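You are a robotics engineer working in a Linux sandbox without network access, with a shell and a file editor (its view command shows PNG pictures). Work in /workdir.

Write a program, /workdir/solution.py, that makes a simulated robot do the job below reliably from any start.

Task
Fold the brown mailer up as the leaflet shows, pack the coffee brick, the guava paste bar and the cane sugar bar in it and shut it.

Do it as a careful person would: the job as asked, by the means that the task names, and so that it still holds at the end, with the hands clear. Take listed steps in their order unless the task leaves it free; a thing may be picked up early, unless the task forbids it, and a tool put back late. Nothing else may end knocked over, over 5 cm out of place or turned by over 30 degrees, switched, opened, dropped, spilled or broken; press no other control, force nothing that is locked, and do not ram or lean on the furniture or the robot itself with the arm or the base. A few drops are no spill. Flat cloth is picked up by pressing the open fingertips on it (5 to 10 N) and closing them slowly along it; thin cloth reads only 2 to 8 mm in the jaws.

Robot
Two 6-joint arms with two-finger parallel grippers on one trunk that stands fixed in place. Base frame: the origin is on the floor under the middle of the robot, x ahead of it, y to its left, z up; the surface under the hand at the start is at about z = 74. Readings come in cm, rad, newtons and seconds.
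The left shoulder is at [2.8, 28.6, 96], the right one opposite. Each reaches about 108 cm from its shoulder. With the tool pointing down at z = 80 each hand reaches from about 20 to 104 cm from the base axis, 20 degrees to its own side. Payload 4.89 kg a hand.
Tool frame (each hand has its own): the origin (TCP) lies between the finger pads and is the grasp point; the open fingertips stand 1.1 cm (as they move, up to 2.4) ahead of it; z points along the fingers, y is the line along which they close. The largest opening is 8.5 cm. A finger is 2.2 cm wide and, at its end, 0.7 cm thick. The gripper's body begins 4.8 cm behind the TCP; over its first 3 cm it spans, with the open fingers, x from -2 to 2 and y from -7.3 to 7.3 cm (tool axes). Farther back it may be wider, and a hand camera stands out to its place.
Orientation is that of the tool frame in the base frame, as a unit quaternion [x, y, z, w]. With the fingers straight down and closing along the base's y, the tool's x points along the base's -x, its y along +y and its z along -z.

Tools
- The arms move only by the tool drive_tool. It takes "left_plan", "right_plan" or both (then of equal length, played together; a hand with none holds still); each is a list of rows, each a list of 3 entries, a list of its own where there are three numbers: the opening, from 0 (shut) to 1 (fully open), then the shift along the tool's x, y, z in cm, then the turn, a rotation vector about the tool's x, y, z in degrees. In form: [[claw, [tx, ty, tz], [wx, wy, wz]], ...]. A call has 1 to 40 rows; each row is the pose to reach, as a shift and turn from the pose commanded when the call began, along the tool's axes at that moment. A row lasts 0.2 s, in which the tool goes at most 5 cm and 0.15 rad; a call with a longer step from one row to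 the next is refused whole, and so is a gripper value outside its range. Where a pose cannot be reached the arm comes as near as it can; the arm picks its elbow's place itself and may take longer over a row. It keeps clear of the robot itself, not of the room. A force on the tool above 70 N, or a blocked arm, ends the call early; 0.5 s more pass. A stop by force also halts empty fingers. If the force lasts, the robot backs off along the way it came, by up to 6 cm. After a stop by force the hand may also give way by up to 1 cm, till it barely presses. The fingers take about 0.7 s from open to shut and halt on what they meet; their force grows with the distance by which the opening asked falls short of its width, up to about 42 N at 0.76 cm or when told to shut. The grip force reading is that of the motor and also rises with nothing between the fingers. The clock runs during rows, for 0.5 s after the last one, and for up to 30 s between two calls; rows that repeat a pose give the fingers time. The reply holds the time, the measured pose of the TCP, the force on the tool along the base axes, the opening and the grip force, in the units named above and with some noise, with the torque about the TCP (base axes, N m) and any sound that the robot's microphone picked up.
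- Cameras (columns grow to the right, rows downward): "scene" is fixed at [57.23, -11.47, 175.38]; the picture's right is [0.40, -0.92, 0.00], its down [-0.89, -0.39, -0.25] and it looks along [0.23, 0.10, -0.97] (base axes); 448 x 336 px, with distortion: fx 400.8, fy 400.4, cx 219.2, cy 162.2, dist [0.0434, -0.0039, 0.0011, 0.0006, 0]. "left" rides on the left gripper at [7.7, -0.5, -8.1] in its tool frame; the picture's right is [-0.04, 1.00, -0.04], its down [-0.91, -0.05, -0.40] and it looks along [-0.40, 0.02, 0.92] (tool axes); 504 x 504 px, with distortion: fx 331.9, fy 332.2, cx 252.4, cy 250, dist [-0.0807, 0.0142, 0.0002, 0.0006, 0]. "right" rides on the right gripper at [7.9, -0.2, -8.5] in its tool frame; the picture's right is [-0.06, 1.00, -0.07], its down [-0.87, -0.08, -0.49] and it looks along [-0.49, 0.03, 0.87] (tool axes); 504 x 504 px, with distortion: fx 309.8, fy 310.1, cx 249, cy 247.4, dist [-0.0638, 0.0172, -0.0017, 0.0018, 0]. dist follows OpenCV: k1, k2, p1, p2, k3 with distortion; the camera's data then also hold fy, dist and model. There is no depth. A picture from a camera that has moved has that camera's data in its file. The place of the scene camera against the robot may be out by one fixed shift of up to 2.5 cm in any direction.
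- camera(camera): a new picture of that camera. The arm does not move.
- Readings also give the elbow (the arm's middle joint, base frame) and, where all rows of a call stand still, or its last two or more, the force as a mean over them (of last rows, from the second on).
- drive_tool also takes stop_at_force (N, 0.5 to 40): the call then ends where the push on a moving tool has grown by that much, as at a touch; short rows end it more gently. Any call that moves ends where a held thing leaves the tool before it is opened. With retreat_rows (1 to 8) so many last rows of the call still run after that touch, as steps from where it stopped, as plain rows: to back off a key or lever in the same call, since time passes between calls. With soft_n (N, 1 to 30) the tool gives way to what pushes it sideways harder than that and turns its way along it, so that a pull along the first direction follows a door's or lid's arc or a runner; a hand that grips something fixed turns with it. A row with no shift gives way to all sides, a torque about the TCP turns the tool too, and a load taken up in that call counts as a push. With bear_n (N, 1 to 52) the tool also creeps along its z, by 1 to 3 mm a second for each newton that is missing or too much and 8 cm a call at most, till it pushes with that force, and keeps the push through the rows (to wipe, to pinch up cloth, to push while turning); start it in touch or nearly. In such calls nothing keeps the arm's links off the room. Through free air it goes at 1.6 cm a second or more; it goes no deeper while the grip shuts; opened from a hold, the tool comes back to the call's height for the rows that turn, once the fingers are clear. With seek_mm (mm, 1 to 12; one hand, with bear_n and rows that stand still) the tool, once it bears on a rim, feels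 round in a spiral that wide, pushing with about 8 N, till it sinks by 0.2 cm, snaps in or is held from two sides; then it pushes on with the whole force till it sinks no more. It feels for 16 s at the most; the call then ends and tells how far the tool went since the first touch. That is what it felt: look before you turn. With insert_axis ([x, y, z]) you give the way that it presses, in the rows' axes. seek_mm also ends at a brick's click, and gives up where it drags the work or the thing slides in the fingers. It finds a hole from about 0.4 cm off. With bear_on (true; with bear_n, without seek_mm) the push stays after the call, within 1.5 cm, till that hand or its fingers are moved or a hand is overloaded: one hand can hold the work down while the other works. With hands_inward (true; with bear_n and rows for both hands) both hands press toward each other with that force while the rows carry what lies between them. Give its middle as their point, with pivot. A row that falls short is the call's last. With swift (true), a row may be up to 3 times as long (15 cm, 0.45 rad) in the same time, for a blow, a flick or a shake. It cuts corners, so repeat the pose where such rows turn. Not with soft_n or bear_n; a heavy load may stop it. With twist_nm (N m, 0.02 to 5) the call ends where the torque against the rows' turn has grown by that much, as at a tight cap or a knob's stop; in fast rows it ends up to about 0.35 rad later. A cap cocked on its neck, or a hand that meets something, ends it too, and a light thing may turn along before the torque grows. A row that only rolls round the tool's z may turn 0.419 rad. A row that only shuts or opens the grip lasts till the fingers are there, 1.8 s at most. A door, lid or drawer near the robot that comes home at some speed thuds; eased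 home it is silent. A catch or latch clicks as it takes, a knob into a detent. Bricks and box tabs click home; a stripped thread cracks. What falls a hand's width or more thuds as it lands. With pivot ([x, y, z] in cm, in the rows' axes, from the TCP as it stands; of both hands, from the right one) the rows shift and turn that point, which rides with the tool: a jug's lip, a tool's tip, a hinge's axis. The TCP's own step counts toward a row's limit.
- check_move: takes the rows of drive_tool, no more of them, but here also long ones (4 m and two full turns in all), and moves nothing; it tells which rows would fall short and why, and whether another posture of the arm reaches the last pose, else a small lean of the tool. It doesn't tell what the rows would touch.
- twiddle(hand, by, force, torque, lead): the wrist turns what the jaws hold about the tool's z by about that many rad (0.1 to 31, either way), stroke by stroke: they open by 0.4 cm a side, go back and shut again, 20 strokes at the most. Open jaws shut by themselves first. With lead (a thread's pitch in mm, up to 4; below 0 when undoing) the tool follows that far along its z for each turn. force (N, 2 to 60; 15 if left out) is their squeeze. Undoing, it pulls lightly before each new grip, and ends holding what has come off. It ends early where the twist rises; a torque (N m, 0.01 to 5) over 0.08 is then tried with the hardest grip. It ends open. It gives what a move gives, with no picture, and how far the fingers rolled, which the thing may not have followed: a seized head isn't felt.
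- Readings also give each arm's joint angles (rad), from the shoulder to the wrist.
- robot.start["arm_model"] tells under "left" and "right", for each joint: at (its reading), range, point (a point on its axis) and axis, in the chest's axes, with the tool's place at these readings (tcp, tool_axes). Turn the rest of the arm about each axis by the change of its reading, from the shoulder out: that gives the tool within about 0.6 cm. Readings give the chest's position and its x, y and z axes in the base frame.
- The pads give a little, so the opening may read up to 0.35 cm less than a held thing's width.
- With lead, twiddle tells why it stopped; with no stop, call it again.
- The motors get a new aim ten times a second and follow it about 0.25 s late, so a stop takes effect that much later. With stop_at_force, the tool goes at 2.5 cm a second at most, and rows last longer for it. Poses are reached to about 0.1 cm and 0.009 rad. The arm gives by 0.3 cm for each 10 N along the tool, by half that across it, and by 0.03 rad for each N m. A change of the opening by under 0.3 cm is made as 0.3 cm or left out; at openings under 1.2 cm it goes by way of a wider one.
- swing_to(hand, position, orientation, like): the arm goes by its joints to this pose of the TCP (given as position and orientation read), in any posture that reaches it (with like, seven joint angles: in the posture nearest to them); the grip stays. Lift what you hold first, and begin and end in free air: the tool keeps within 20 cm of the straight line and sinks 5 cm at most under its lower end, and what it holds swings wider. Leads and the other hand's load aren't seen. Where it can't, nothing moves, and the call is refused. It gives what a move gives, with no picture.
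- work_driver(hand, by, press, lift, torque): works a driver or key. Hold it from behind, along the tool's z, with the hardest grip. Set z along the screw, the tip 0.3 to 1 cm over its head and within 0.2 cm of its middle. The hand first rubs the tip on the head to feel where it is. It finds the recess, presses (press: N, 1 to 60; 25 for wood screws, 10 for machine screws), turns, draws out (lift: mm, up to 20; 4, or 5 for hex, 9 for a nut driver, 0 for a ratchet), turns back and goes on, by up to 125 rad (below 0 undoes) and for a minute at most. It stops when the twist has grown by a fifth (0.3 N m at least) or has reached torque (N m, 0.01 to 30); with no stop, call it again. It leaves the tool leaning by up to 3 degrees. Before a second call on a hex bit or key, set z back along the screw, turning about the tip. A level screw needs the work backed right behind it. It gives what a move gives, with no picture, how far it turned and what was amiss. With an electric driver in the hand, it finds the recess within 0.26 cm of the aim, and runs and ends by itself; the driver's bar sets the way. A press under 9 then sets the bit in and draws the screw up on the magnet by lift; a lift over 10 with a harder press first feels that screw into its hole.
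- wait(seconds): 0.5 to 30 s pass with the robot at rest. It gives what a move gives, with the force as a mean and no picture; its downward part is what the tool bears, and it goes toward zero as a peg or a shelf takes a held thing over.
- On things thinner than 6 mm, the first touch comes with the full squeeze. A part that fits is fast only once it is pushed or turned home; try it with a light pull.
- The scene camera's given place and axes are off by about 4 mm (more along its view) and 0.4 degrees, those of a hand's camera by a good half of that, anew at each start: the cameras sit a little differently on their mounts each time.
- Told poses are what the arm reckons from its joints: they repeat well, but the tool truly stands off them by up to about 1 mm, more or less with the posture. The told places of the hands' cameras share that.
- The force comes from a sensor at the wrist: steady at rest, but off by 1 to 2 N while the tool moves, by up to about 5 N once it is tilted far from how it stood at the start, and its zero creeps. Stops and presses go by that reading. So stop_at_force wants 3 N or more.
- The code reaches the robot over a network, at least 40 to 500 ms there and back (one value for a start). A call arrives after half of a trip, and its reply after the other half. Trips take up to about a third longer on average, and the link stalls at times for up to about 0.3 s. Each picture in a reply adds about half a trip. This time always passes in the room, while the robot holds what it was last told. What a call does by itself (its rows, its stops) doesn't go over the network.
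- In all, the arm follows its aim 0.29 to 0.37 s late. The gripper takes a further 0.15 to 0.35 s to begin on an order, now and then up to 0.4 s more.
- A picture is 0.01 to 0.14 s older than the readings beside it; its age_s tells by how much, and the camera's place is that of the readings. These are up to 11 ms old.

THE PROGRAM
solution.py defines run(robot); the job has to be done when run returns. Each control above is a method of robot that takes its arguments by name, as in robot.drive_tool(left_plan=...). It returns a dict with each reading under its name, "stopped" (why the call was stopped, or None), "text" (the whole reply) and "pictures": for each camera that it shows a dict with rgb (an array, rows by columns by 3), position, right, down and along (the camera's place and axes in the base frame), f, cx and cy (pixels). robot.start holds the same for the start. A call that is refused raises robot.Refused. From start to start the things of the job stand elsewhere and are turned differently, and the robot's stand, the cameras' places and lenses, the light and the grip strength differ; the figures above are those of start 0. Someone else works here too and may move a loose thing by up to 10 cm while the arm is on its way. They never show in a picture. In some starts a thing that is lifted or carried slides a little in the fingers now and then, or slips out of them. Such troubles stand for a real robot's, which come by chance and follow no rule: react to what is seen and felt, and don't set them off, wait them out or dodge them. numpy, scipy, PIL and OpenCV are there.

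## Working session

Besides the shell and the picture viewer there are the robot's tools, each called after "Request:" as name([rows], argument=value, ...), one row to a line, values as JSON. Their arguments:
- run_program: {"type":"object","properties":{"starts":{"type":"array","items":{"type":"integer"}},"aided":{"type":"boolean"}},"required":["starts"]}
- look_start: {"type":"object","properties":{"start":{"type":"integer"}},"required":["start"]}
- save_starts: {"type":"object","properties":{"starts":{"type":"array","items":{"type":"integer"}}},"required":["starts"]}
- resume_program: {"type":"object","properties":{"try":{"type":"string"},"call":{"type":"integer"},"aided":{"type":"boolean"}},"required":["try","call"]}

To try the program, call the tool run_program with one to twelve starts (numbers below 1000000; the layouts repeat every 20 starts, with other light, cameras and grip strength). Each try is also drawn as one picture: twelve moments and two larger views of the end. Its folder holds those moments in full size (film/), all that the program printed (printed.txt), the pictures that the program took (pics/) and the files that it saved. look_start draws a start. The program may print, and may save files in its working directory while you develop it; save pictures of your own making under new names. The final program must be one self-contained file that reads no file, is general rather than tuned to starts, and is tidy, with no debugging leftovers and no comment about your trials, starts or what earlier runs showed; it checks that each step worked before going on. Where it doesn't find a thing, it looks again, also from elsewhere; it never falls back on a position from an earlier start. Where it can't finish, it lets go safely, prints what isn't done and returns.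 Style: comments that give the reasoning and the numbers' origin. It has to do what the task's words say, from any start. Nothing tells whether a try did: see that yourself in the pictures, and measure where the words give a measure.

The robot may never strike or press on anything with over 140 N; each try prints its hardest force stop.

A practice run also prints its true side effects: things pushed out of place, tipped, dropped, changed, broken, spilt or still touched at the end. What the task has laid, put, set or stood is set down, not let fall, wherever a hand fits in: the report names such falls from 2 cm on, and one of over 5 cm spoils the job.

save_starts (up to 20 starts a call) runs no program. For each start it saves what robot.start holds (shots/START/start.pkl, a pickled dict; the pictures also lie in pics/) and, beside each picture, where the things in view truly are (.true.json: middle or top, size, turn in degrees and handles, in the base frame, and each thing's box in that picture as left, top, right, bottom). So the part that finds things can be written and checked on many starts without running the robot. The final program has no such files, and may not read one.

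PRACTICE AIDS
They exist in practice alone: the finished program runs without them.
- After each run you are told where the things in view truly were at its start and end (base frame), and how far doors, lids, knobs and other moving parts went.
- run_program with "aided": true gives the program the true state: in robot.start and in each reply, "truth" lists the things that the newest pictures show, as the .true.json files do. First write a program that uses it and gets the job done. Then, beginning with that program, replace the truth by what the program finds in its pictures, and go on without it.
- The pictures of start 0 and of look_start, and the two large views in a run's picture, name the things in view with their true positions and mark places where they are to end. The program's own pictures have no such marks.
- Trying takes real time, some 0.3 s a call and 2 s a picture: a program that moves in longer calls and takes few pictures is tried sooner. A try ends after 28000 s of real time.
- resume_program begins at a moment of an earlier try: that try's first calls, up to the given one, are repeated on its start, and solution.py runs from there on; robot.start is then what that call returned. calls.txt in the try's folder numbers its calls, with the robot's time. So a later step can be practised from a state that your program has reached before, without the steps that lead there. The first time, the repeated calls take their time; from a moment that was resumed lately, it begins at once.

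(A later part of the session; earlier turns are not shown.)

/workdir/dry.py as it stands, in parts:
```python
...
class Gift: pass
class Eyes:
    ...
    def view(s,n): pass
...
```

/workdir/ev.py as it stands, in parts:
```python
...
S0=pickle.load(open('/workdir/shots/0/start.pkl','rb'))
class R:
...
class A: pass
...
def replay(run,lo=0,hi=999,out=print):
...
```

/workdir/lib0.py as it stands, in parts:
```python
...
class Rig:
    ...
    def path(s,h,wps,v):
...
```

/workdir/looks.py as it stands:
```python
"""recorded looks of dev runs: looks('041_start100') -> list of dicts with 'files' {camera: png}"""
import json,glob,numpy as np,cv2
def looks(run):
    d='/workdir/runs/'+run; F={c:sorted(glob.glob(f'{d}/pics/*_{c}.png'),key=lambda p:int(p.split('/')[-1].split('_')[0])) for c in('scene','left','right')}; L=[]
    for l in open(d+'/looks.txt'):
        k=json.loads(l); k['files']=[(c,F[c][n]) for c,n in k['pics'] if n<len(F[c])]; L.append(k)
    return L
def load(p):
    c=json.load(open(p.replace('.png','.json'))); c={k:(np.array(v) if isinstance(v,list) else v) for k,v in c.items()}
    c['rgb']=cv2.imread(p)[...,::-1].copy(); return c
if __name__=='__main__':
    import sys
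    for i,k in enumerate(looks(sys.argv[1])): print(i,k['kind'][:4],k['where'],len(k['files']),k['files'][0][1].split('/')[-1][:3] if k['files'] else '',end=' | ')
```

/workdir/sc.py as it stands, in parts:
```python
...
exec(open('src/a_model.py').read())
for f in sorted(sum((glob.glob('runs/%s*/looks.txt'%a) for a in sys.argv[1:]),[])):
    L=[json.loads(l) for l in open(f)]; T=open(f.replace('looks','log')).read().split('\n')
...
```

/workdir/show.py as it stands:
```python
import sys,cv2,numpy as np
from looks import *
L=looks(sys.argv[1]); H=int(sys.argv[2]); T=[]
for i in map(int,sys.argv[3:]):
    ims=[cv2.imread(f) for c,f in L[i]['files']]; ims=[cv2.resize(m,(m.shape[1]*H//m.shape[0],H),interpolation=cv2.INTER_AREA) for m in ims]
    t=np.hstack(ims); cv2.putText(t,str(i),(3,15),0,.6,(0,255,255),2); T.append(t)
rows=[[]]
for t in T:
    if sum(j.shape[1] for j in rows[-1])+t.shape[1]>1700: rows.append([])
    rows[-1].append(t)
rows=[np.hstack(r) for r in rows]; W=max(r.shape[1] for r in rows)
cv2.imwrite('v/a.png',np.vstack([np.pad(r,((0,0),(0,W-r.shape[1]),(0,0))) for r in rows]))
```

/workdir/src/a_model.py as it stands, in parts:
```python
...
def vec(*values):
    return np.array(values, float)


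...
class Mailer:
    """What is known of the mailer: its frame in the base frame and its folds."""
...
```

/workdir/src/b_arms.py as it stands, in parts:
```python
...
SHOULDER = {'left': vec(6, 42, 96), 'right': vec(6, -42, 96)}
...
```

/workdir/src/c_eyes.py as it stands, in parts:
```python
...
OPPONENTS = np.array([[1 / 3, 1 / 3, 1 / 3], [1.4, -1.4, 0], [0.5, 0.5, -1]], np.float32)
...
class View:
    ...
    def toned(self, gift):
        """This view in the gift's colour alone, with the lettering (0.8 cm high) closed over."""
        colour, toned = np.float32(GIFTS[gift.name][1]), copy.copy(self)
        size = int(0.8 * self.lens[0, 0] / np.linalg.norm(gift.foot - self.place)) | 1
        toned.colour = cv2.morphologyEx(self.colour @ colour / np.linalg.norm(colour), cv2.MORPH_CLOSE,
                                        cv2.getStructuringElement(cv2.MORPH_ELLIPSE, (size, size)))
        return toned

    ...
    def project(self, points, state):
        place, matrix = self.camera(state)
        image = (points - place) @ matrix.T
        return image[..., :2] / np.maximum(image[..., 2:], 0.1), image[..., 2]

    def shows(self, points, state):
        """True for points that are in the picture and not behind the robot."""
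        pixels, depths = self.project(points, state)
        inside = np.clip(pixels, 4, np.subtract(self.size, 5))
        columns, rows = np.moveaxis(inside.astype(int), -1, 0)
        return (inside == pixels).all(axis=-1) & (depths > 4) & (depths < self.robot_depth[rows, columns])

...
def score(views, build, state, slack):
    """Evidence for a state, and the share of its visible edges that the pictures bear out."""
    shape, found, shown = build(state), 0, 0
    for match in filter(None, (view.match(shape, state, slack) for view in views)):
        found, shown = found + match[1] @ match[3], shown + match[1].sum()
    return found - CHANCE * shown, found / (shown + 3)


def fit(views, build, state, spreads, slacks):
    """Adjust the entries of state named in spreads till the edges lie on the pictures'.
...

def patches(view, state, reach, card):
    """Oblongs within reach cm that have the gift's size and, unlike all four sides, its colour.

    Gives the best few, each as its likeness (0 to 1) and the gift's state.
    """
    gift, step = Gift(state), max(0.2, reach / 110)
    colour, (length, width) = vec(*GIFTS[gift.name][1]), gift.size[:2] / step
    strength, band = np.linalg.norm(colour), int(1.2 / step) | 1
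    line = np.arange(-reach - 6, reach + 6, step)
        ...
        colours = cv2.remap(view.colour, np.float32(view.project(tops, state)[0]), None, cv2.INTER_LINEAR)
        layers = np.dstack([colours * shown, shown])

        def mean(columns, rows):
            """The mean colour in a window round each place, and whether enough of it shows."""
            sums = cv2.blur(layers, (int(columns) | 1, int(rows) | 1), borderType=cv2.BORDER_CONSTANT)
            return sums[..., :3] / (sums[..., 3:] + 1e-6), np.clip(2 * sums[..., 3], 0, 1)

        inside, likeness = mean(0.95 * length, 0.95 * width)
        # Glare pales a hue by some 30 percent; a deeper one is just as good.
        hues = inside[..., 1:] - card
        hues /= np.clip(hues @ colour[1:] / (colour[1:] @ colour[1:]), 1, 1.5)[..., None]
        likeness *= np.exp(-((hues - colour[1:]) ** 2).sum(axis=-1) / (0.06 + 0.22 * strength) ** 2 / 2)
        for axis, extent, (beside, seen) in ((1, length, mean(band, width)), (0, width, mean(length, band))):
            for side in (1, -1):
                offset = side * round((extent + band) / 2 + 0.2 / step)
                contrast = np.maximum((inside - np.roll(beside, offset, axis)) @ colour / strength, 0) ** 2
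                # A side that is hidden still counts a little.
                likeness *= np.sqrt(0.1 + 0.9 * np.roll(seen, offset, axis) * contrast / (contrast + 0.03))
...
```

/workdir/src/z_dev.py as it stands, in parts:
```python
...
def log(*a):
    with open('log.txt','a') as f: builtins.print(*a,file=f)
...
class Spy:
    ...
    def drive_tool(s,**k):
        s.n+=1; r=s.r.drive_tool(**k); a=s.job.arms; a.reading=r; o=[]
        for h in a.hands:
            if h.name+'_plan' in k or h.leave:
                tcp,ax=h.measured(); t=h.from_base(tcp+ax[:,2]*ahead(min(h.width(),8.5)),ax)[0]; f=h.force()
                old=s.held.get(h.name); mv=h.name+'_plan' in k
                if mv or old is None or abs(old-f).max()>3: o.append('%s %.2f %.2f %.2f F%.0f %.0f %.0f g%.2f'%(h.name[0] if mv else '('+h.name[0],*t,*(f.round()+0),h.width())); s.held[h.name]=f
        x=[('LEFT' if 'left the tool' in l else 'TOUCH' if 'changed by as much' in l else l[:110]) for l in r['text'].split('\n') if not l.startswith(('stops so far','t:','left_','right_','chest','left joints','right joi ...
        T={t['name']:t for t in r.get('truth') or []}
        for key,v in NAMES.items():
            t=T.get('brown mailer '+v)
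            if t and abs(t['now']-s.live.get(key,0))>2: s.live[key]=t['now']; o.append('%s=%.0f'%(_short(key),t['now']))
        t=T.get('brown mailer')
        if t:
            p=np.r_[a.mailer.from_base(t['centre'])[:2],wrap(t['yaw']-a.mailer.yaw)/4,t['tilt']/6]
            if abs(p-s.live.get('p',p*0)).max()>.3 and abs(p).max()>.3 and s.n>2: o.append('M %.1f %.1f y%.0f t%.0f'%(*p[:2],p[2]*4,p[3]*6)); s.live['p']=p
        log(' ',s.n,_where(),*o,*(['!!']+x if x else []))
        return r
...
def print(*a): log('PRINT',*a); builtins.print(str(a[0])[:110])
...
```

```bash
cd /workdir && cat ev.py; echo ------; cat gv.py; echo ------; cat gs.py; echo -----; cat gh.py; echo ----; cat build.sh; python3 looks.py 050_start1002
```

```text
"""offline replay of recorded looks with the real Eyes: python ev.py 041_start104 [first last] ; env D=i,j draws overlays"""
import os; os.environ['OMP_NUM_THREADS']=os.environ['OPENBLAS_NUM_THREADS']='1'
import sys,time,pickle,cv2,numpy as np
cv2.setNumThreads(1)
from looks import *
exec(''.join(open('/workdir/src/'+f).read() for f in('a_model.py','b_arms.py','c_eyes.py')))
_adopt=Eyes.adopt
def _ad(s,views,state,slack,*a): s.views,s.last,s.share=views[:3],state,score(views,mailer_shape,state,slack)[1]; return _adopt(s,views,state,slack,*a)
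Eyes.adopt=_ad
S0=pickle.load(open('/workdir/shots/0/start.pkl','rb'))
class R:
    start=S0
    def camera(s,camera): return {'pictures':{camera:load(dict(s.files)[camera])}}
class A: pass
def overlay(views,build,state,Z=2,W=260):
    o=[]
    for v in views:
        im=np.clip((np.exp(v.colour@np.linalg.inv(OPPONENTS).T)-12)*1.5,0,255).astype(np.uint8)[...,::-1]; z=Z*(2 if v.name=='scene' else 1)
        im=cv2.resize(im,None,fx=z,fy=z,interpolation=cv2.INTER_CUBIC); sh=build(state); m=v.match(sh,state,.1); c=np.array(im.shape[1::-1])/2
        if m:
            E=(v.project(sh.edges[m[0]],state)[0]+.5)*z-.5; c=(E.max((0,1))+E.min((0,1)))/2
            for e,f in zip(E,m[3]): a,b=e[0]*.7+e[1]*.3,e[0]*.3+e[1]*.7; cv2.line(im,(a*16).astype(int).tolist(),(b*16).astype(int).tolist(),(0,255,0) if f>.45 else (0,255,255) if f>.2 else (0,0,255),1,cv2.LINE_AA,4)
        o.append(cv2.getRectSubPix(im,(W*Z,W*Z),tuple(map(float,c.round()+.5))))
    return np.hstack(o)
def replay(run,lo=0,hi=999,out=print):
    r=R(); a=A(); m=Mailer((68,0,74),-90); e=Eyes(r,a,m); D=[int(x) for x in os.environ.get('D','').split(',') if x]; ims=[]; L=looks(run); res=[]
    for i,k in enumerate(L):
        r.files=k['files']; a.reading={**S0,**k['reading']}; t0=time.time(); T=k['truth']; ex=k.get('expected',{})
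        if k['kind']=='blank': sv=e.view('scene'); e.find_mailer([sv])
        elif k['kind']=='calibrate':
            V=[]
            for c,f in k['files'][:4]:
                p=load(f); q=load(dict(k['files'][2:4])[c]); rd=dict(a.reading); ax=lambda p:np.array([p['right'],p['down'],p['along']]).T; M=ax(p)@ax(q).T
                rd[c+'_position']=M@(rd[c+'_position']-q['position'])+p['position']; rd[c+'_orientation']=(Rotation.from_matrix(M)*Rotation.from_quat(rd[c+'_orientation'])).as_quat()
                V.append(View(c,p,robot_balls(rd,e.models,c),e.mounts))
            e.calibrate(sv,V)
        elif k['kind']=='look' and lo<=i<=hi and T.get('tilt',0)<1.5:
            b=k['before']; m.folds.update(b['folds'])
            if np.linalg.norm(m.origin[:2]-b['origin'][:2])>.6 or abs(wrap(m.yaw-b['yaw']))>3: m.origin[:2]=b['origin'][:2]; m.yaw=b['yaw']
            try: e.look(ex)
            except Hindered: pass
        else: continue
        if i in D: ims.append(overlay(e.views,mailer_shape,e.last))
        if 'origin' not in T: continue
        d=-m.from_base(T['origin']); dy=wrap(m.yaw-T['yaw']); df={n:m.folds[n]-T['folds'][n] for n in ex if n in T['folds']}
        res.append((i,k['where'],d,dy,df,e.share,time.time()-t0))
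        out('%2d %-15s %5.2f %5.2f %5.2f y%4.1f s%.2f %.1fs'%(i,k['where'],*d,dy,e.share,time.time()-t0),*['%s %.0f%+.1f'%(n,T['folds'][n],v) for n,v in df.items()])
    if ims: cv2.imwrite('/workdir/v/a.png',np.vstack(ims))
    return res,e
if __name__=='__main__': replay(sys.argv[1],*map(int,sys.argv[2:]))
------
from gs import *
def guess(n,z,x=75,y=0,yaw=0): return Gift(dict(gift=n,x=x,y=y,z=z,yaw=yaw,slope=0,scale=1))
def report(e,t):
    d=lambda g:np.linalg.norm(g.foot[:2]-t['centre'][:2])
    ok=[f for f in e.found if d(f[1])<3]; bad=[f for f in e.found if d(f[1])>=3]
    b=max([f[0] for f in bad]+[0])
    if not ok: return 'MISS bad %.2f'%b,0,b
    q,g,l=max(ok,key=lambda f:f[0])
    return 'q%.2f l%.2f d%.2f y%3.0f w%5.2f bad %.2f'%(q,l,d(g),wrap(g.yaw-t['yaw'],180),g.width-t['size'][1],b),q,b
def one(s):
    e,S,T=eyes_for(s); v=e.view('scene'); o='%2d'%s; t0=time.time()
    for n in GIFTS:
        e.sight(v,guess(n,e.mailer.origin[2]),55); o+=' | %-38s'%report(e,T.get(n,dict(centre=[0,0])))[0]
    return o+' %.1f'%(time.time()-t0)
if __name__=='__main__':
    from multiprocessing import Pool
    for o in Pool(2).imap(one,SHOTS): print(o)
------
"""saved starts as views with truth"""
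from ev import *
import glob,json
def shot(s):
    S=pickle.load(open(f'/workdir/shots/{s}/start.pkl','rb')); T={}
    for f in glob.glob(f'/workdir/shots/{s}/pics/*.true.json'):
        d=json.load(open(f))
        for t in (d if isinstance(d,list) else d.get('things',d)): T[t['name']]=t
    return S,T
SHOTS=sorted(int(p.split('/')[-1]) for p in glob.glob('/workdir/shots/*') if p.split('/')[-1].isdigit())
def eyes_for(s):
    S,T=shot(s); t=T['brown mailer']; m=Mailer((*t['centre'][:2],t['foot_top_z'][0]),t['yaw']); a=A(); a.reading=S
    class Rb:
        start=S
        def camera(self,camera): return S
    e=Eyes(Rb(),a,m); v=e.view('scene')
    st=e.state(); best=scan([v],mailer_shape,st,4,0.1,0.4,1)[0]
    sh=v.axes@vec(*(st[k]-best[k] for k in 'xyz')); st.update({('scene',p):sh[p] for p in range(2)})
    st=fit([v],mailer_shape,st,{('scene',p):x for p,x in enumerate(MOUNT_ERROR['scene'])},(.8,.5,.3,.2,.12,.1)); e.adopt(st); e.learn_card([v])
    return e,S,T
-----
"""gift sightings and in-hand fits in recorded runs"""
from gs import *
def one(run):
    L=looks(run); o=[]; ims=[]
    if not any(k['kind']=='check' for k in L): return '',[]
    res,e=replay(run,0,0,out=lambda *a:0)
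    for i,k in enumerate(L):
        e.robot.files=k['files']; e.arms.reading={**S0,**k['reading']}
        if k['kind']=='check':
            h=A(); h.name=k['files'][-1][0]; t=k['truth']['gifts'][k['name']]; g=e.find_gift([e.view(h.name)],k['name'],t['centre'],14)
            s='%s %-6s d%.2f y%.0f w%.2f'%(run[-3:],k['name'][:6],np.linalg.norm(g.foot[:2]-t['centre'][:2]),wrap(g.yaw-t['yaw'],180),g.width-t['size'][1])
        if k['where']=='pack:14':
            t=k['truth']['gifts'][g.name]; r=e.arms.reading; ax=Rotation.from_quat(r[h.name+'_orientation']).as_matrix(); w=r[h.name+'_finger_gap']
            foot=r[h.name+'_position']+ax[:,2]*ahead(w)-.55*UP; yaw=k['before']['yaw']+90; s+=' gap%.2f'%(w-t['size'][1])
            for dx,dz,sl in((0,0,0),(.9,.3,0),(-.5,0,10)):
                f=foot+rz(yaw)@vec(dx,0,dz)
                q=e.held_gift(h,Gift({**g.state,'x':f[0],'y':f[1],'z':f[2],'yaw':yaw,'slope':sl,'scale':w/GIFTS[g.name][0][1]})); v=e.view(h.name)
                s+=' | %5.2f %5.2f %5.2f sl%3.0f s%.2f'%(*(q.foot-foot)@rz(yaw),q.state['slope'],score([v.toned(q)],gift_shape,q.state,.08)[1])
                if not dx: ims.append(overlay([v],gift_shape,q.state,1,250))
            o.append(s)
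    return '\n'.join(o),ims
if __name__=='__main__':
    from multiprocessing import Pool
    I=[]
    for s,ims in Pool(2).imap(one,[p.split('/')[-1] for a in sys.argv[1:] for p in sorted(glob.glob('runs/'+a+'*'))]):
        if s: print(s); I+=ims
    while len(I)%6: I.append(I[0]*0)
    cv2.imwrite('v/a.png',np.vstack([np.hstack(I[i:i+6]) for i in range(0,len(I),6)]))
----
#!/bin/bash
cd /workdir; cat src/a_model.py src/b_arms.py $(ls src/c_eyes.py 2>/dev/null) src/d_job.py > solution.py
[ -n "$1" ] && { cat src/z_dev.py >> solution.py; echo -e "$1" >> solution.py; }
python -c "import ast;ast.parse(open('solution.py').read())"
0 blan find_mailer:1 1 002 | 1 cali survey:10 5 003 | 2 gift note_gifts:3 0  | 3 gift note_gifts:3 0  | 4 gift note_gifts:3 0  | 5 look hold_base:11 3 018 | 6 look crease_front:12 3 044 | 7 look hold_base:11 3 063 | 8 look crease_back:14 3 070 | 9 look raise_back:20 3 078 | 10 look raise_back:30 3 095 | 11 look raise_front:9 3 103 | 12 look raise_front:20 3 129 | 13 look hold_front:8 3 132 | 14 look fold_ear:21 3 144 | 15 look fold_ear:21 3 151 | 16 look hold_front:8 3 156 | 17 look fold_ear:21 3 167 | 18 look fold_ear:21 3 173 | 19 look fold_side:2 3 176 | 20 look fold_side:12 3 198 | 21 look hold_front:8 3 203 | 22 look fold_side:2 3 210 | 23 look fold_side:12 3 231 | 24 gift pack:3 1 237 | 25 chec close_in:18 1 239 | 26 chec close_in:18 1 241 | 27 gift pack:3 2 243 | 28 chec close_in:18 1 246 | 29 chec close_in:18 1 248 | 30 gift pack:3 2 251 | 31 blan find_mailer:1 1 255 | 32 look take_stock:5 3 257 | 33 gift pack:3 1 261 | 34 chec close_in:18 1 263 | 35 chec close_in:18 1 265 | 36 gift pack:3 2 267 | 37 chec close_in:18 1 270 | 38 chec close_in:18 1 272 | 39 gift pack:3 2 275 | 
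```

```bash
cd /workdir && cat > gc.py <<'EOF'
"""margins of the close_in looks in recorded runs: python gc.py 042 043 ... ; caches views in /tmp/gc"""
from ev import *
import glob,json,os
def items(run):
    f='/workdir/v/gc_%s.pkl'%run
    if os.path.exists(f): return pickle.load(open(f,'rb'))
    L=looks(run); o=[]
    if any(k['kind']=='check' for k in L) and L[0]['kind']=='blank':
        res,e=replay(run,0,0,out=lambda *a:0)
        for i,k in enumerate(L):
            if k['kind']=='check' and k['name'] in k['truth']['gifts']:
                o.append(dict(run=run,i=i,k=k,mounts=e.mounts,card=e.card,z=e.mailer.origin[2]))
    pickle.dump(o,open(f,'wb')); return o
def setup(it):
    k=it['k']; r=R(); a=A(); m=Mailer((68,0,it['z']),-90); e=Eyes(r,a,m); e.mounts=it['mounts']; e.card=it['card']
    r.files=k['files']; a.reading={**S0,**k['reading']}; h=k['files'][-1][0]; v=e.view(h); t=k['truth']['gifts'][k['name']]
    return e,v,t,a.reading[h+'_position'][2]-it['z']
def one(run):
    o=[]
    for it in items(run):
        e,v,t,H=setup(it); name=it['k']['name']
        guess={'gift':name,'x':t['centre'][0],'y':t['centre'][1],'z':it['z'],'yaw':0,'slope':0,'scale':1,**e.mounts}
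        sp={'x':1,'y':1,'yaw':10,'scale':.04}; tn=[v.toned(Gift(guess))]; good=(0,0,0); bad=0
        for l,st in patches(v,guess,14,e.card[v.name]):
            s=fit(tn,gift_shape,st,sp,(.5,.5,.4,.3,.2,.12,.08)); q=score(tn,gift_shape,s,.12)[1]
            if np.hypot(s['x']-guess['x'],s['y']-guess['y'])<1.5: good=max(good,(l*q,l,q))
            else: bad=max(bad,l*q)
        o.append((run,it['i'],name[:6],H,*good,bad))
    return o
RUNS=lambda: [p.split('/')[-1] for a in sys.argv[1:] for p in sorted(glob.glob('runs/'+a+'*')) if os.path.exists(p+'/looks.txt')]
if __name__=='__main__':
    from multiprocessing import Pool
    O=[x for o in Pool(2).imap(one,RUNS()) for x in o]
    for near in (0,1):
        for n in ('coffee','guava ','cane s'):
            S=sorted([x for x in O if (x[3]<8)==near and x[2]==n],key=lambda x:x[4])
            print('near' if near else 'far',n,len(S),'median %.2f'%S[len(S)//2][4],'worst bad %.2f'%max(x[7] for x in S))
            for x in S[:7]: print('   %s %d q%.2f l%.2f s%.2f bad%.2f'%(x[0],x[1],*x[4:]))
EOF
mv gc.py gchk.py; time python3 gchk.py 042 043 045 050 2>&1 | tail -60
```

```text
multiprocessing.pool.RemoteTraceback: 
"""
Traceback (most recent call last):
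  File "/workdir/gchk.py", line 20, in one
    for it in items(run):
              ~~~~~^^^^^
  File "/workdir/gchk.py", line 9, in items
    res,e=replay(run,0,0,out=lambda *a:0)
          ~~~~~~^^^^^^^^^^^^^^^^^^^^^^^^^
  File "/workdir/ev.py", line 33, in replay
    p=load(f); q=load(dict(k['files'][2:4])[c]); rd=dict(a.reading); ax=lambda p:np.array([p['right'],p['down'],p['along']]).T; M=ax(p)@ax(q).T
                      ~~~~~~~~~~~~~~~~~~~~~^^^
KeyError: 'scene'
"""

The above exception was the direct cause of the following exception:

Traceback (most recent call last):
  File "/workdir/gchk.py", line 33, in <module>
    O=[x for o in Pool(2).imap(one,RUNS()) for x in o]
                  ~~~~~~~~~~~~^^^^^^^^^^^^
KeyError: 'scene'
real	0m2.218s
user	0m3.239s
sys	0m0.247s
```

```bash
cd /workdir && python3 show.py 050_start1002 420 24 25 26
```

```text
(no output)
```

View /workdir/v/a.png

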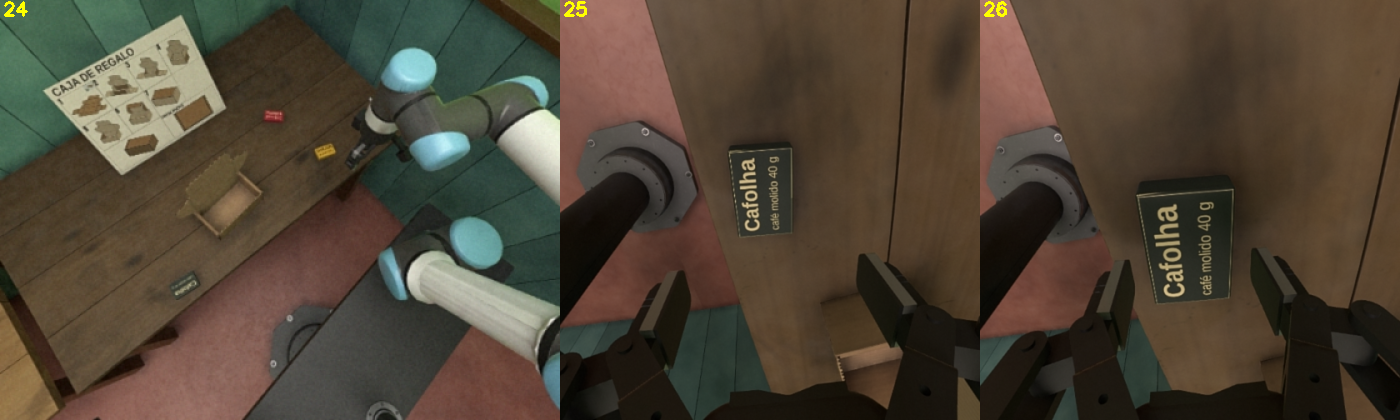

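```bash
cd /workdir && python3 - <<'EOF'
s=open('ev.py').read()
s=s.replace("""            V=[]
            for c,f in k['files'][:4]:
                p=load(f); q=load(dict(k['files'][2:4])[c]);""","""            V=[]; HF=[x for x in k['files'] if x[0]!='scene'][-4:]
            for c,f in HF:
                p=load(f); q=load(dict(HF[2:4])[c]);""")
open('ev.py','w').write(s)
EOF
time python3 gchk.py 042 043 045 050 2>&1 | tail -60
```

```text
far coffee 44 median 0.41 worst bad 0.07
   043_start234 25 q0.22 l0.50 s0.43 bad0.00
   043_start234 37 q0.23 l0.50 s0.47 bad0.00
   043_start234 35 q0.25 l0.49 s0.51 bad0.00
   043_start234 30 q0.25 l0.48 s0.52 bad0.00
   042_start205 25 q0.25 l0.47 s0.54 bad0.00
   045_start231 26 q0.26 l0.50 s0.51 bad0.07
   050_start1002 25 q0.28 l0.49 s0.58 bad0.00
far guava  34 median 0.63 worst bad 0.00
   045_start244 37 q0.39 l0.54 s0.71 bad0.00
   042_start210 32 q0.42 l0.57 s0.73 bad0.00
   043_start239 30 q0.44 l0.70 s0.63 bad0.00
   043_start224 30 q0.47 l0.66 s0.71 bad0.00
   043_start234 42 q0.50 l0.72 s0.69 bad0.00
   042_start203 35 q0.51 l0.85 s0.60 bad0.00
   045_start231 31 q0.52 l0.74 s0.70 bad0.00
far cane s 36 median 0.63 worst bad 0.00
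   045_start244 42 q0.29 l0.45 s0.64 bad0.00
   043_start226 35 q0.36 l0.50 s0.72 bad0.00
   045_start245 36 q0.39 l0.57 s0.68 bad0.00
   043_start217 35 q0.45 l0.67 s0.67 bad0.00
   043_start224 35 q0.56 l0.80 s0.69 bad0.00
   043_start238 35 q0.56 l0.77 s0.73 bad0.00
   045_start251 40 q0.56 l0.86 s0.65 bad0.00
near coffee 44 median 0.28 worst bad 0.12
   050_start1002 38 q0.15 l0.54 s0.29 bad0.00
   050_start1002 26 q0.15 l0.54 s0.29 bad0.00
   050_start1002 35 q0.15 l0.54 s0.29 bad0.00
   043_start234 36 q0.16 l0.46 s0.34 bad0.00
   050_start1002 29 q0.16 l0.54 s0.29 bad0.00
   043_start234 26 q0.17 l0.46 s0.36 bad0.00
   042_start202 26 q0.17 l0.60 s0.29 bad0.00
near guava  34 median 0.59 worst bad 0.25
   042_start212 36 q0.11 l0.29 s0.39 bad0.05
   043_start239 31 q0.30 l0.50 s0.60 bad0.00
   042_start203 36 q0.33 l0.83 s0.40 bad0.00
   050_start1003 32 q0.38 l0.89 s0.43 bad0.00
   042_start202 31 q0.41 l0.91 s0.45 bad0.00
   043_start226 31 q0.42 l0.90 s0.47 bad0.00
   045_start231 32 q0.42 l0.58 s0.73 bad0.00
near cane s 36 median 0.58 worst bad 0.27
   045_start244 43 q0.23 l0.36 s0.64 bad0.14
   045_start245 37 q0.25 l0.50 s0.50 bad0.00
   043_start226 36 q0.29 l0.38 s0.77 bad0.00
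   045_start227 47 q0.33 l0.82 s0.41 bad0.00
   042_start203 46 q0.34 l0.84 s0.40 bad0.00
   042_start203 41 q0.35 l0.89 s0.40 bad0.00
   045_start241 47 q0.36 l0.92 s0.39 bad0.00
real	1m22.350s
user	2m35.196s
sys	0m2.812s
```

```bash
cd /workdir && python3 - <<'EOF'
import glob,re,collections
C=collections.Counter()
for f in sorted(glob.glob('runs/04[2-9]*/log.txt')+glob.glob('runs/05*/log.txt')):
    for l in open(f):
        if l.startswith(' G') and ('note_gifts' in l or 'pack:' in l or 'survey' in l or 'turn_round' in l):
            w=l.split(); m=re.search(r'err (\S+) (\S+)',l)
            bad = (not m) or abs(float(m.group(1)))+abs(float(m.group(2)))>2
            C[w[2].split(':')[0],w[3],bad]+=1
            if bad: print(f[5:18],l.strip()[:130])
for k in sorted(C): print(k,C[k])
EOF
```

```text
042_start202/ G 9 note_gifts:3 coffee [-26.3  -7.3   0.7] tilt 0 NONE
042_start203/ G 9 note_gifts:3 coffee [-26.5 -17.2   1.3] tilt 0 err -1.02 -79.94 -0.26 y79 w0.35 sl0
042_start205/ G 244 pack:3 cane s [-22.9 -13.7   0.9] tilt 0 NONE
044_start202/ G 9 note_gifts:3 coffee [-26.3  -7.3   0.7] tilt 0 NONE
045_start244/ G 214 pack:3 coffee [-42.4  -4.2   1.3] tilt 0 NONE
047_start203/ G 9 note_gifts:3 coffee [-26.5 -17.2   1.2] tilt 0 err -0.59 -79.94 -0.25 y79 w0.35 sl0
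050_start1002 G 9 note_gifts:3 coffee [-26.4  -7.2   1. ] tilt 0 err 38.10 -45.89 -0.05 y24 w0.19 sl0
050_start1002 G 218 pack:3 coffee [-25.9  -7.3   1. ] tilt 0 NONE
050_start1002 G 241 pack:3 coffee [-25.9  -7.3   1. ] tilt 0 NONE
('note_gifts', 'cane', False) 66
('note_gifts', 'coffee', False) 61
('note_gifts', 'coffee', True) 5
('note_gifts', 'guava', False) 66
('pack', 'cane', False) 41
('pack', 'cane', True) 1
('pack', 'coffee', False) 47
('pack', 'coffee', True) 3
('pack', 'guava', False) 41
```

```bash
cd /workdir && cat > gwide.py <<'EOF'
"""margins of the wide gift searches"""
from gchk import *
def one(run):
    I=items(run); o=[]
    if not I: return o
    it=I[0]
    for i,k in enumerate(looks(run)):
        if k['kind']=='gift' and k['where'].startswith('pack') and k['files'] and k['name'] in k['truth']['gifts']:
            r=R(); a=A(); m=Mailer((*k['before']['origin'][:2],it['z']),-90); e=Eyes(r,a,m); e.mounts=it['mounts']; e.card=it['card']
            r.files=k['files']; a.reading={**S0,**k['reading']}; name=k['name']; t=k['truth']['gifts'][name]; good=(0,0,0); bad=(0,0,0)
            for c,f in k['files']:
                v=e.view(c)
                guess={'gift':name,'x':m.origin[0],'y':m.origin[1],'z':it['z'],'yaw':0,'slope':0,'scale':1,**e.mounts}
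                sp={'x':1,'y':1,'yaw':10,'scale':.04}; tn=[v.toned(Gift(guess))]
                for l,st in patches(v,guess,60,e.card[v.name]):
                    s=fit(tn,gift_shape,st,sp,(.5,.5,.4,.3,.2,.12,.08)); q=score(tn,gift_shape,s,.12)[1]
                    if np.hypot(s['x']-t['centre'][0],s['y']-t['centre'][1])<3: good=max(good,(l*q,l,q))
                    else: bad=max(bad,(l*q,s['x'],s['y']))
            o.append((run,i,name[:6],c,*good,*bad))
    return o
if __name__=='__main__':
    from multiprocessing import Pool
    O=[x for o in Pool(2).imap(one,RUNS()) for x in o]
    for n in ('coffee','guava ','cane s'):
        S=sorted([x for x in O if x[2]==n],key=lambda x:x[4])
        print(n,len(S),'median %.2f'%S[len(S)//2][4])
        for x in S[:6]+sorted(S,key=lambda x:-x[7])[:4]: print('   %s %d %s q%.2f l%.2f s%.2f bad%.2f at %.0f %.0f'%(x[0],x[1],*x[3:]))
EOF
time python3 gwide.py 042 043 045 050 2>&1 | tail -60
```

```text
coffee 45 median 0.25
   045_start244 25 scene q0.00 l0.00 s0.00 bad0.16 at 116 14
   045_start244 31 scene q0.00 l0.00 s0.00 bad0.17 at 116 14
   050_start1002 30 right q0.00 l0.00 s0.00 bad0.08 at 104 45
   050_start1002 39 right q0.00 l0.00 s0.00 bad0.07 at 104 45
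   042_start202 24 scene q0.17 l0.36 s0.47 bad0.00 at 0 0
   050_start1002 33 scene q0.17 l0.38 s0.44 bad0.00 at 0 0
   045_start244 31 scene q0.00 l0.00 s0.00 bad0.17 at 116 14
   045_start201 30 scene q0.19 l0.39 s0.48 bad0.16 at 126 3
   043_start201 34 scene q0.19 l0.38 s0.49 bad0.16 at 126 3
   045_start244 25 scene q0.00 l0.00 s0.00 bad0.16 at 116 14
guava  34 median 0.41
   045_start240 35 scene q0.31 l0.58 s0.54 bad0.00 at 0 0
   042_start210 31 scene q0.32 l0.59 s0.54 bad0.00 at 0 0
   045_start231 30 scene q0.32 l0.73 s0.44 bad0.00 at 0 0
   043_start217 29 scene q0.33 l0.60 s0.54 bad0.00 at 0 0
   045_start241 40 scene q0.33 l0.71 s0.47 bad0.00 at 0 0
   042_start203 34 scene q0.34 l0.60 s0.57 bad0.00 at 0 0
   042_start212 37 right q0.44 l0.86 s0.51 bad0.00 at 41 13
   045_start240 35 scene q0.31 l0.58 s0.54 bad0.00 at 0 0
   042_start210 31 scene q0.32 l0.59 s0.54 bad0.00 at 0 0
   045_start231 30 scene q0.32 l0.73 s0.44 bad0.00 at 0 0
cane s 37 median 0.41
   042_start205 34 scene q0.13 l0.21 s0.60 bad0.00 at 0 0
   045_start245 35 scene q0.21 l0.44 s0.47 bad0.00 at 0 0
   045_start244 41 scene q0.24 l0.54 s0.44 bad0.11 at 46 -110
   042_start203 44 scene q0.28 l0.45 s0.62 bad0.00 at 0 0
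   050_start1003 35 scene q0.28 l0.56 s0.50 bad0.00 at 0 0
   045_start251 39 scene q0.29 l0.72 s0.40 bad0.00 at 0 0
   045_start244 41 scene q0.24 l0.54 s0.44 bad0.11 at 46 -110
   042_start205 35 right q0.53 l0.85 s0.63 bad0.00 at 60 -5
   042_start205 34 scene q0.13 l0.21 s0.60 bad0.00 at 0 0
   045_start245 35 scene q0.21 l0.44 s0.47 bad0.00 at 0 0
real	0m21.825s
user	0m40.194s
sys	0m1.152s
```

```bash
cd /workdir && cat > gshow.py <<'EOF'
from gchk import *
ims=[]
for run,i in (('045_start244',25),('045_start201',30),('042_start202',24),('042_start205',34)):
    it=items(run)[0]; k=looks(run)[i]
    r=R(); a=A(); m=Mailer((*k['before']['origin'][:2],it['z']),-90); e=Eyes(r,a,m); e.mounts=it['mounts']; e.card=it['card']
    r.files=k['files']; a.reading={**S0,**k['reading']}; name=k['name']; t=k['truth']['gifts'][name]; v=e.view('scene')
    guess={'gift':name,'x':m.origin[0],'y':m.origin[1],'z':it['z'],'yaw':0,'slope':0,'scale':1,**e.mounts}
    im=np.clip((np.exp(v.colour@np.linalg.inv(OPPONENTS).T)-12)*1.5,0,255).astype(np.uint8)[...,::-1]; im=cv2.resize(im,None,fx=2,fy=2,interpolation=cv2.INTER_CUBIC)
    sp={'x':1,'y':1,'yaw':10,'scale':.04}; tn=[v.toned(Gift(guess))]
    for l,st in patches(v,guess,60,e.card[v.name]):
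        s=fit(tn,gift_shape,st,sp,(.5,.5,.4,.3,.2,.12,.08)); q=score(tn,gift_shape,s,.12)[1]
        p=v.project(Gift(s).foot,e.mounts)[0]*2; cv2.circle(im,p.astype(int).tolist(),30,(0,0,255),1); print(run,'%.2f %.2f'%(l,q),Gift(s).foot.round(),end=' | ')
    p=v.project(vec(*t['centre']),e.mounts)[0]*2; cv2.circle(im,p.astype(int).tolist(),36,(0,255,0),1); print(t['centre'])
    ims.append(im)
cv2.imwrite('v/a.png',np.vstack([np.hstack(ims[:2]),np.hstack(ims[2:])]))
EOF
python3 gshow.py
```

```text
045_start244 0.59 0.09 [-36. -12.  74.] | 045_start244 0.59 0.09 [-18. -33.  74.] | 045_start244 0.58 0.09 [-37. -12.  74.] | 045_start244 0.55 0.18 [113. -44.  74.] | 045_start244 0.53 0.29 [116.  14.  74.] | 045_start244 0.51 0.27 [114. -43.  74.] | [50.5, 23.8, 74.8]
045_start201 0.40 0.40 [126.   3.  74.] | 045_start201 0.40 0.12 [  9. -34.  74.] | 045_start201 0.39 0.48 [ 55. -35.  74.] | 045_start201 0.37 0.47 [ 55. -35.  74.] | 045_start201 0.37 0.15 [126.   2.  74.] | 045_start201 0.37 0.40 [126.   3.  74.] | [54.8, -35.5, 75.0]
042_start202 0.36 0.47 [53. 13. 75.] | 042_start202 0.34 0.47 [53. 13. 75.] | 042_start202 0.33 0.46 [53. 13. 75.] | 042_start202 0.31 0.46 [53. 13. 75.] | 042_start202 0.28 0.34 [53. 13. 75.] | 042_start202 0.27 0.17 [53. 13. 75.] | [52.8, 13.2, 75.6]
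042_start205 0.21 0.60 [57. 28. 74.] | 042_start205 0.21 0.60 [57. 28. 74.] | 042_start205 0.20 0.59 [57. 28. 74.] | 042_start205 0.19 0.59 [57. 28. 74.] | 042_start205 0.17 0.56 [57. 28. 74.] | 042_start205 0.17 0.29 [57. 27. 74.] | [57.1, 27.7, 75.4]
```

View /workdir/v/a.png

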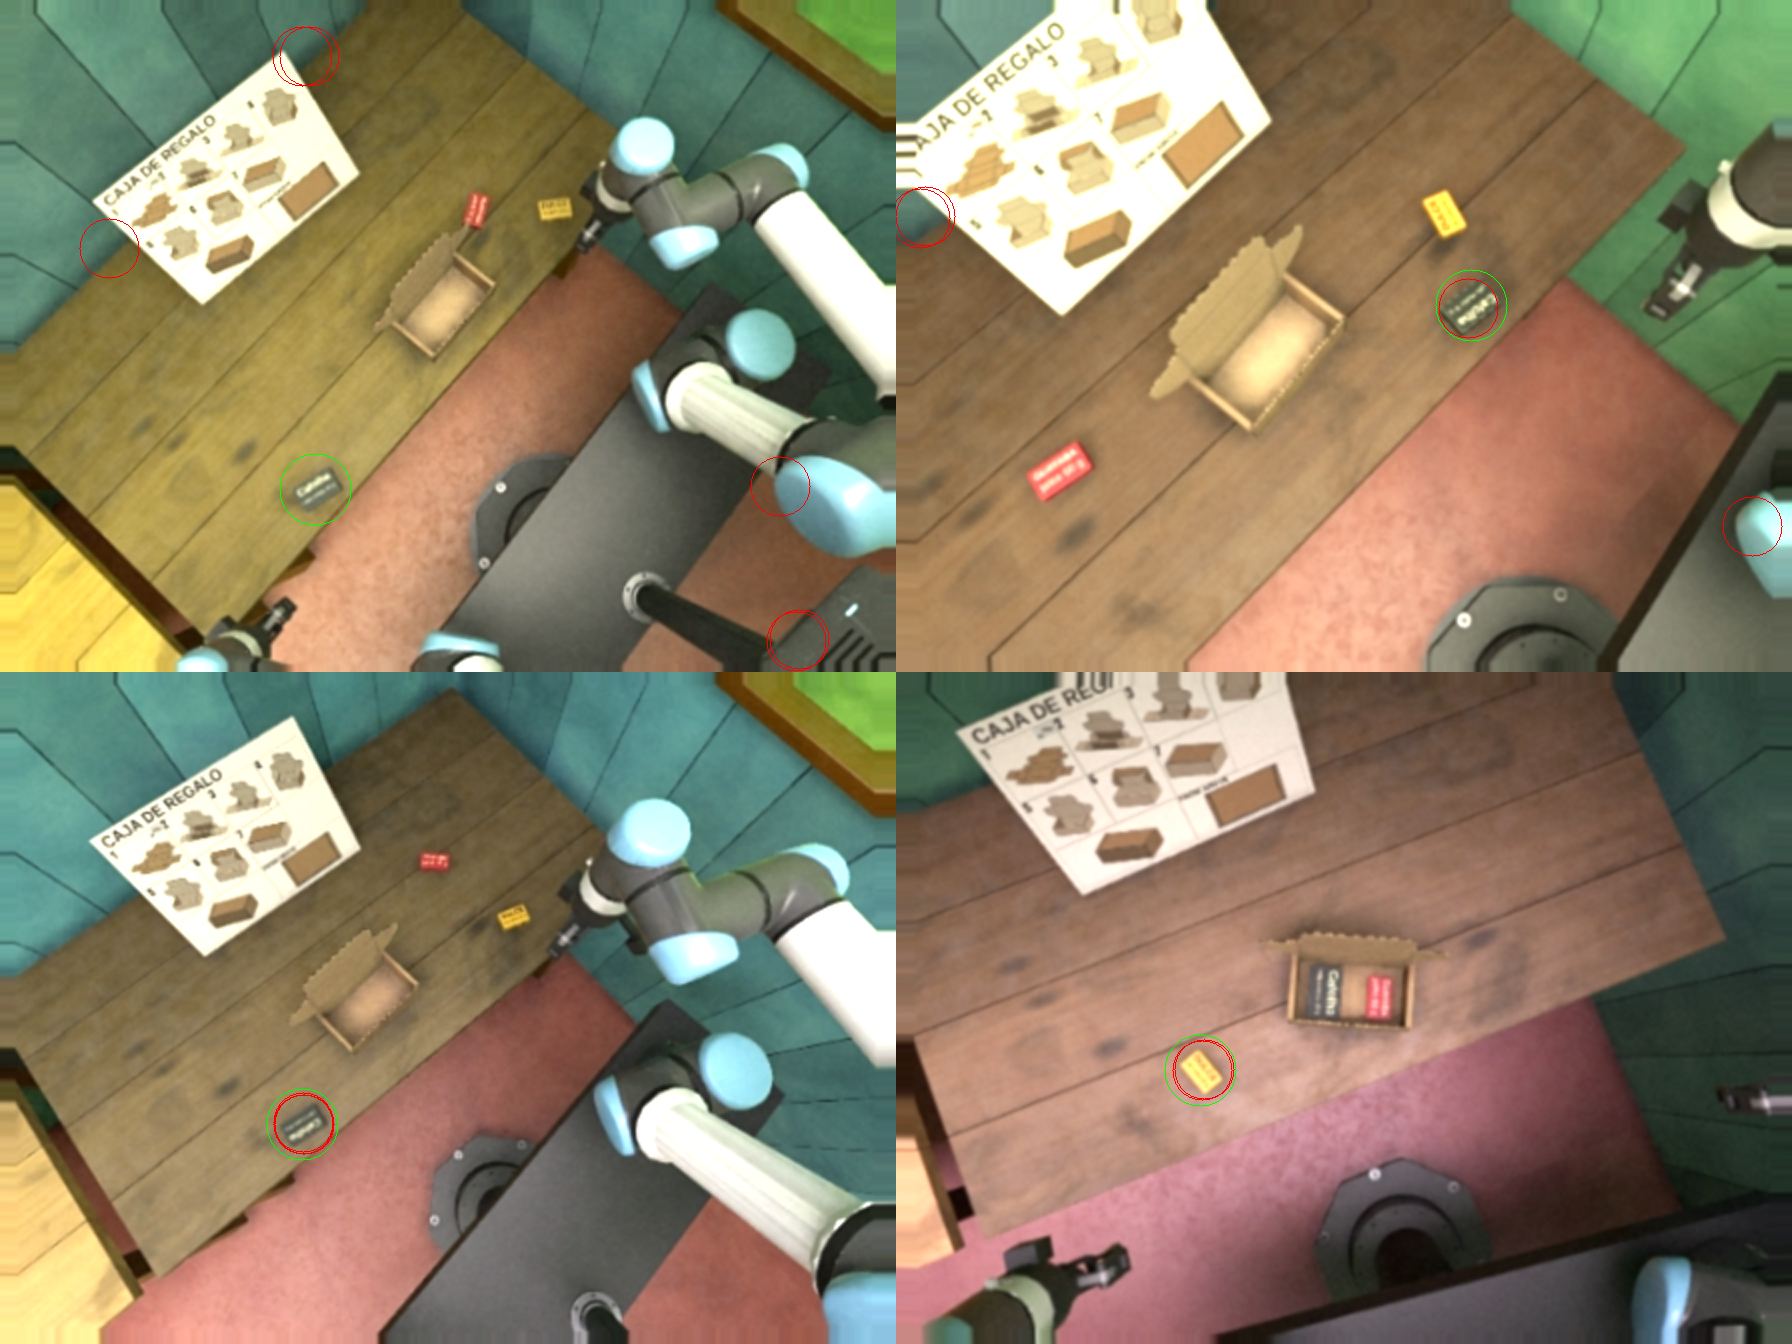

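```bash
cd /workdir && cp -r src old/src_050 && python3 - <<'EOF'
s=open('src/c_eyes.py').read()
s=s.replace("""        inside, likeness = mean(0.95 * length, 0.95 * width)
""","""        inside, likeness = mean(0.95 * length, 0.95 * width)
        likeness *= workable(feet) & (np.linalg.norm(grid, axis=-1) < reach)
""")
s=s.replace("""def patches(view, state, reach, card):""","""def workable(points):
    \"\"\"True for points in front of the robot's stand that a hand reaches from above.\"\"\"
    spans = [np.linalg.norm((points - shoulder)[..., :2], axis=-1) for shoulder in SHOULDER.values()]
    return (points[..., 0] > 28) & (np.minimum(*spans) < 98)


def patches(view, state, reach, card):""")
open('src/c_eyes.py','w').write(s)
EOF
cat > gwide.py <<'EOF'
"""margins of all wide gift searches, every gift that lies on the table, every wide picture"""
from gchk import *
def margin(e,v,name,t,centre,reach):
    guess={'gift':name,'x':centre[0],'y':centre[1],'z':e.mailer.origin[2],'yaw':0,'slope':0,'scale':1,**e.mounts}
    sp={'x':1,'y':1,'yaw':10,'scale':.04}; tn=[v.toned(Gift(guess))]; good=(0,0,0); bad=(0,0,0)
    for l,st in patches(v,guess,reach,e.card[v.name]):
        s=fit(tn,gift_shape,st,sp,(.5,.5,.4,.3,.2,.12,.08)); q=score(tn,gift_shape,s,.12)[1]
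        if np.hypot(s['x']-t['centre'][0],s['y']-t['centre'][1])<4: good=max(good,(l*q,l,q))
        else: bad=max(bad,(l*q,s['x'],s['y']))
    return (*good,*bad,bool(v.shows(vec(*t['centre']),e.mounts)))
def one(run):
    I=items(run); o=[]
    if not I: return o
    it=I[0]; T={}
    for i,k in enumerate(looks(run)):
        T.update(k['truth']['gifts'])
        if k['files'] and (k['kind']=='gift' or k['kind']=='calibrate' or i==0):
            r=R(); a=A(); m=Mailer((*k['before']['origin'][:2],it['z']),-90); e=Eyes(r,a,m); e.mounts=it['mounts']; e.card=it['card']
            r.files=k['files'] if k['kind']!='calibrate' else [x for x in k['files'] if x[0]!='scene'][-2:]; a.reading={**S0,**k['reading']}
            for c,f in r.files:
                v=e.view(c)
                for name in ([k['name']] if k['where'].startswith('pack') else T):
                    o.append((run,i,name[:6],c,*margin(e,v,name,T[name],m.origin,60)))
    return o
if __name__=='__main__':
    from multiprocessing import Pool
    O=[x for o in Pool(2).imap(one,RUNS()) for x in o]
    for n in ('coffee','guava ','cane s'):
      for sc in (1,0):
        A_=[x for x in O if x[2]==n and (x[3]=='scene')==sc]
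        S=sorted([x for x in A_ if x[-1]],key=lambda x:x[4])
        print(n,'scene' if sc else 'hand',len(S),'of',len(A_),'quantiles',[round(float(S[int(len(S)*q)][4]),2) for q in (.05,.1,.25,.5)])
        for x in S[:3]+sorted(A_,key=lambda x:-x[7])[:3]: print('   %s %d %s q%.2f l%.2f s%.2f bad%.2f at %.0f %.0f'%(x[0],x[1],*x[3:-1]))
EOF
time python3 gwide.py 042 043 045 050 2>&1 | tail -60
```

```text
coffee scene 85 of 85 quantiles [0.18, 0.19, 0.21, 0.26]
   042_start202 24 scene q0.17 l0.36 s0.47 bad0.00 at 0 0
   050_start1002 33 scene q0.17 l0.38 s0.44 bad0.00 at 0 0
   042_start202 0 scene q0.18 l0.36 s0.49 bad0.00 at 0 0
   042_start202 0 scene q0.18 l0.36 s0.49 bad0.00 at 0 0
   042_start202 24 scene q0.17 l0.36 s0.47 bad0.00 at 0 0
   042_start203 0 scene q0.22 l0.46 s0.48 bad0.00 at 0 0
coffee hand 25 of 78 quantiles [0.06, 0.08, 0.13, 0.24]
   043_start224 1 left q0.00 l0.00 s0.00 bad0.08 at 40 0
   045_start249 1 left q0.06 l0.38 s0.16 bad0.00 at 0 0
   045_start227 1 right q0.08 l0.21 s0.39 bad0.00 at 0 0
   045_start240 1 right q0.00 l0.00 s0.00 bad0.11 at 51 -10
   042_start208 1 right q0.00 l0.00 s0.00 bad0.09 at 40 -20
   045_start244 1 left q0.00 l0.00 s0.00 bad0.08 at 41 -0
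guava  scene 78 of 78 quantiles [0.31, 0.32, 0.36, 0.41]
   045_start240 0 scene q0.30 l0.58 s0.52 bad0.00 at 0 0
   045_start240 10 scene q0.31 l0.58 s0.53 bad0.00 at 0 0
   045_start240 35 scene q0.31 l0.58 s0.54 bad0.00 at 0 0
   042_start202 0 scene q0.42 l0.89 s0.47 bad0.00 at 0 0
   042_start202 29 scene q0.42 l0.89 s0.47 bad0.00 at 0 0
   042_start203 0 scene q0.36 l0.62 s0.58 bad0.00 at 0 0
guava  hand 25 of 70 quantiles [0.14, 0.15, 0.22, 0.38]
   050_start1002 1 right q0.09 l0.68 s0.14 bad0.00 at 0 0
   043_start239 1 left q0.14 l0.26 s0.55 bad0.00 at 0 0
   045_start249 1 right q0.15 l0.40 s0.38 bad0.00 at 0 0
   043_start220 1 right q0.00 l0.00 s0.00 bad0.03 at 59 -25
   043_start201 1 right q0.00 l0.00 s0.00 bad0.03 at 46 -38
   045_start201 1 right q0.00 l0.00 s0.00 bad0.02 at 46 -38
cane s scene 81 of 81 quantiles [0.23, 0.29, 0.35, 0.41]
   042_start205 34 scene q0.13 l0.21 s0.60 bad0.00 at 0 0
   042_start205 0 scene q0.13 l0.21 s0.60 bad0.00 at 0 0
   045_start245 35 scene q0.21 l0.44 s0.47 bad0.00 at 0 0
   042_start202 0 scene q0.42 l0.87 s0.48 bad0.00 at 0 0
   042_start202 34 scene q0.43 l0.88 s0.48 bad0.00 at 0 0
   042_start203 0 scene q0.34 l0.58 s0.58 bad0.00 at 0 0
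cane s hand 21 of 70 quantiles [0.07, 0.11, 0.35, 0.53]
   045_start245 1 left q0.02 l0.06 s0.35 bad0.00 at 0 0
   043_start220 1 right q0.07 l0.28 s0.26 bad0.00 at 0 0
   043_start239 1 right q0.11 l0.20 s0.56 bad0.00 at 0 0
   045_start244 1 left q0.00 l0.00 s0.00 bad0.01 at 69 18
   042_start216 1 left q0.00 l0.00 s0.00 bad0.01 at 75 49
   050_start1012 1 right q0.00 l0.00 s0.00 bad0.01 at 97 -30
real	1m41.185s
user	3m16.127s
sys	0m1.023s
```

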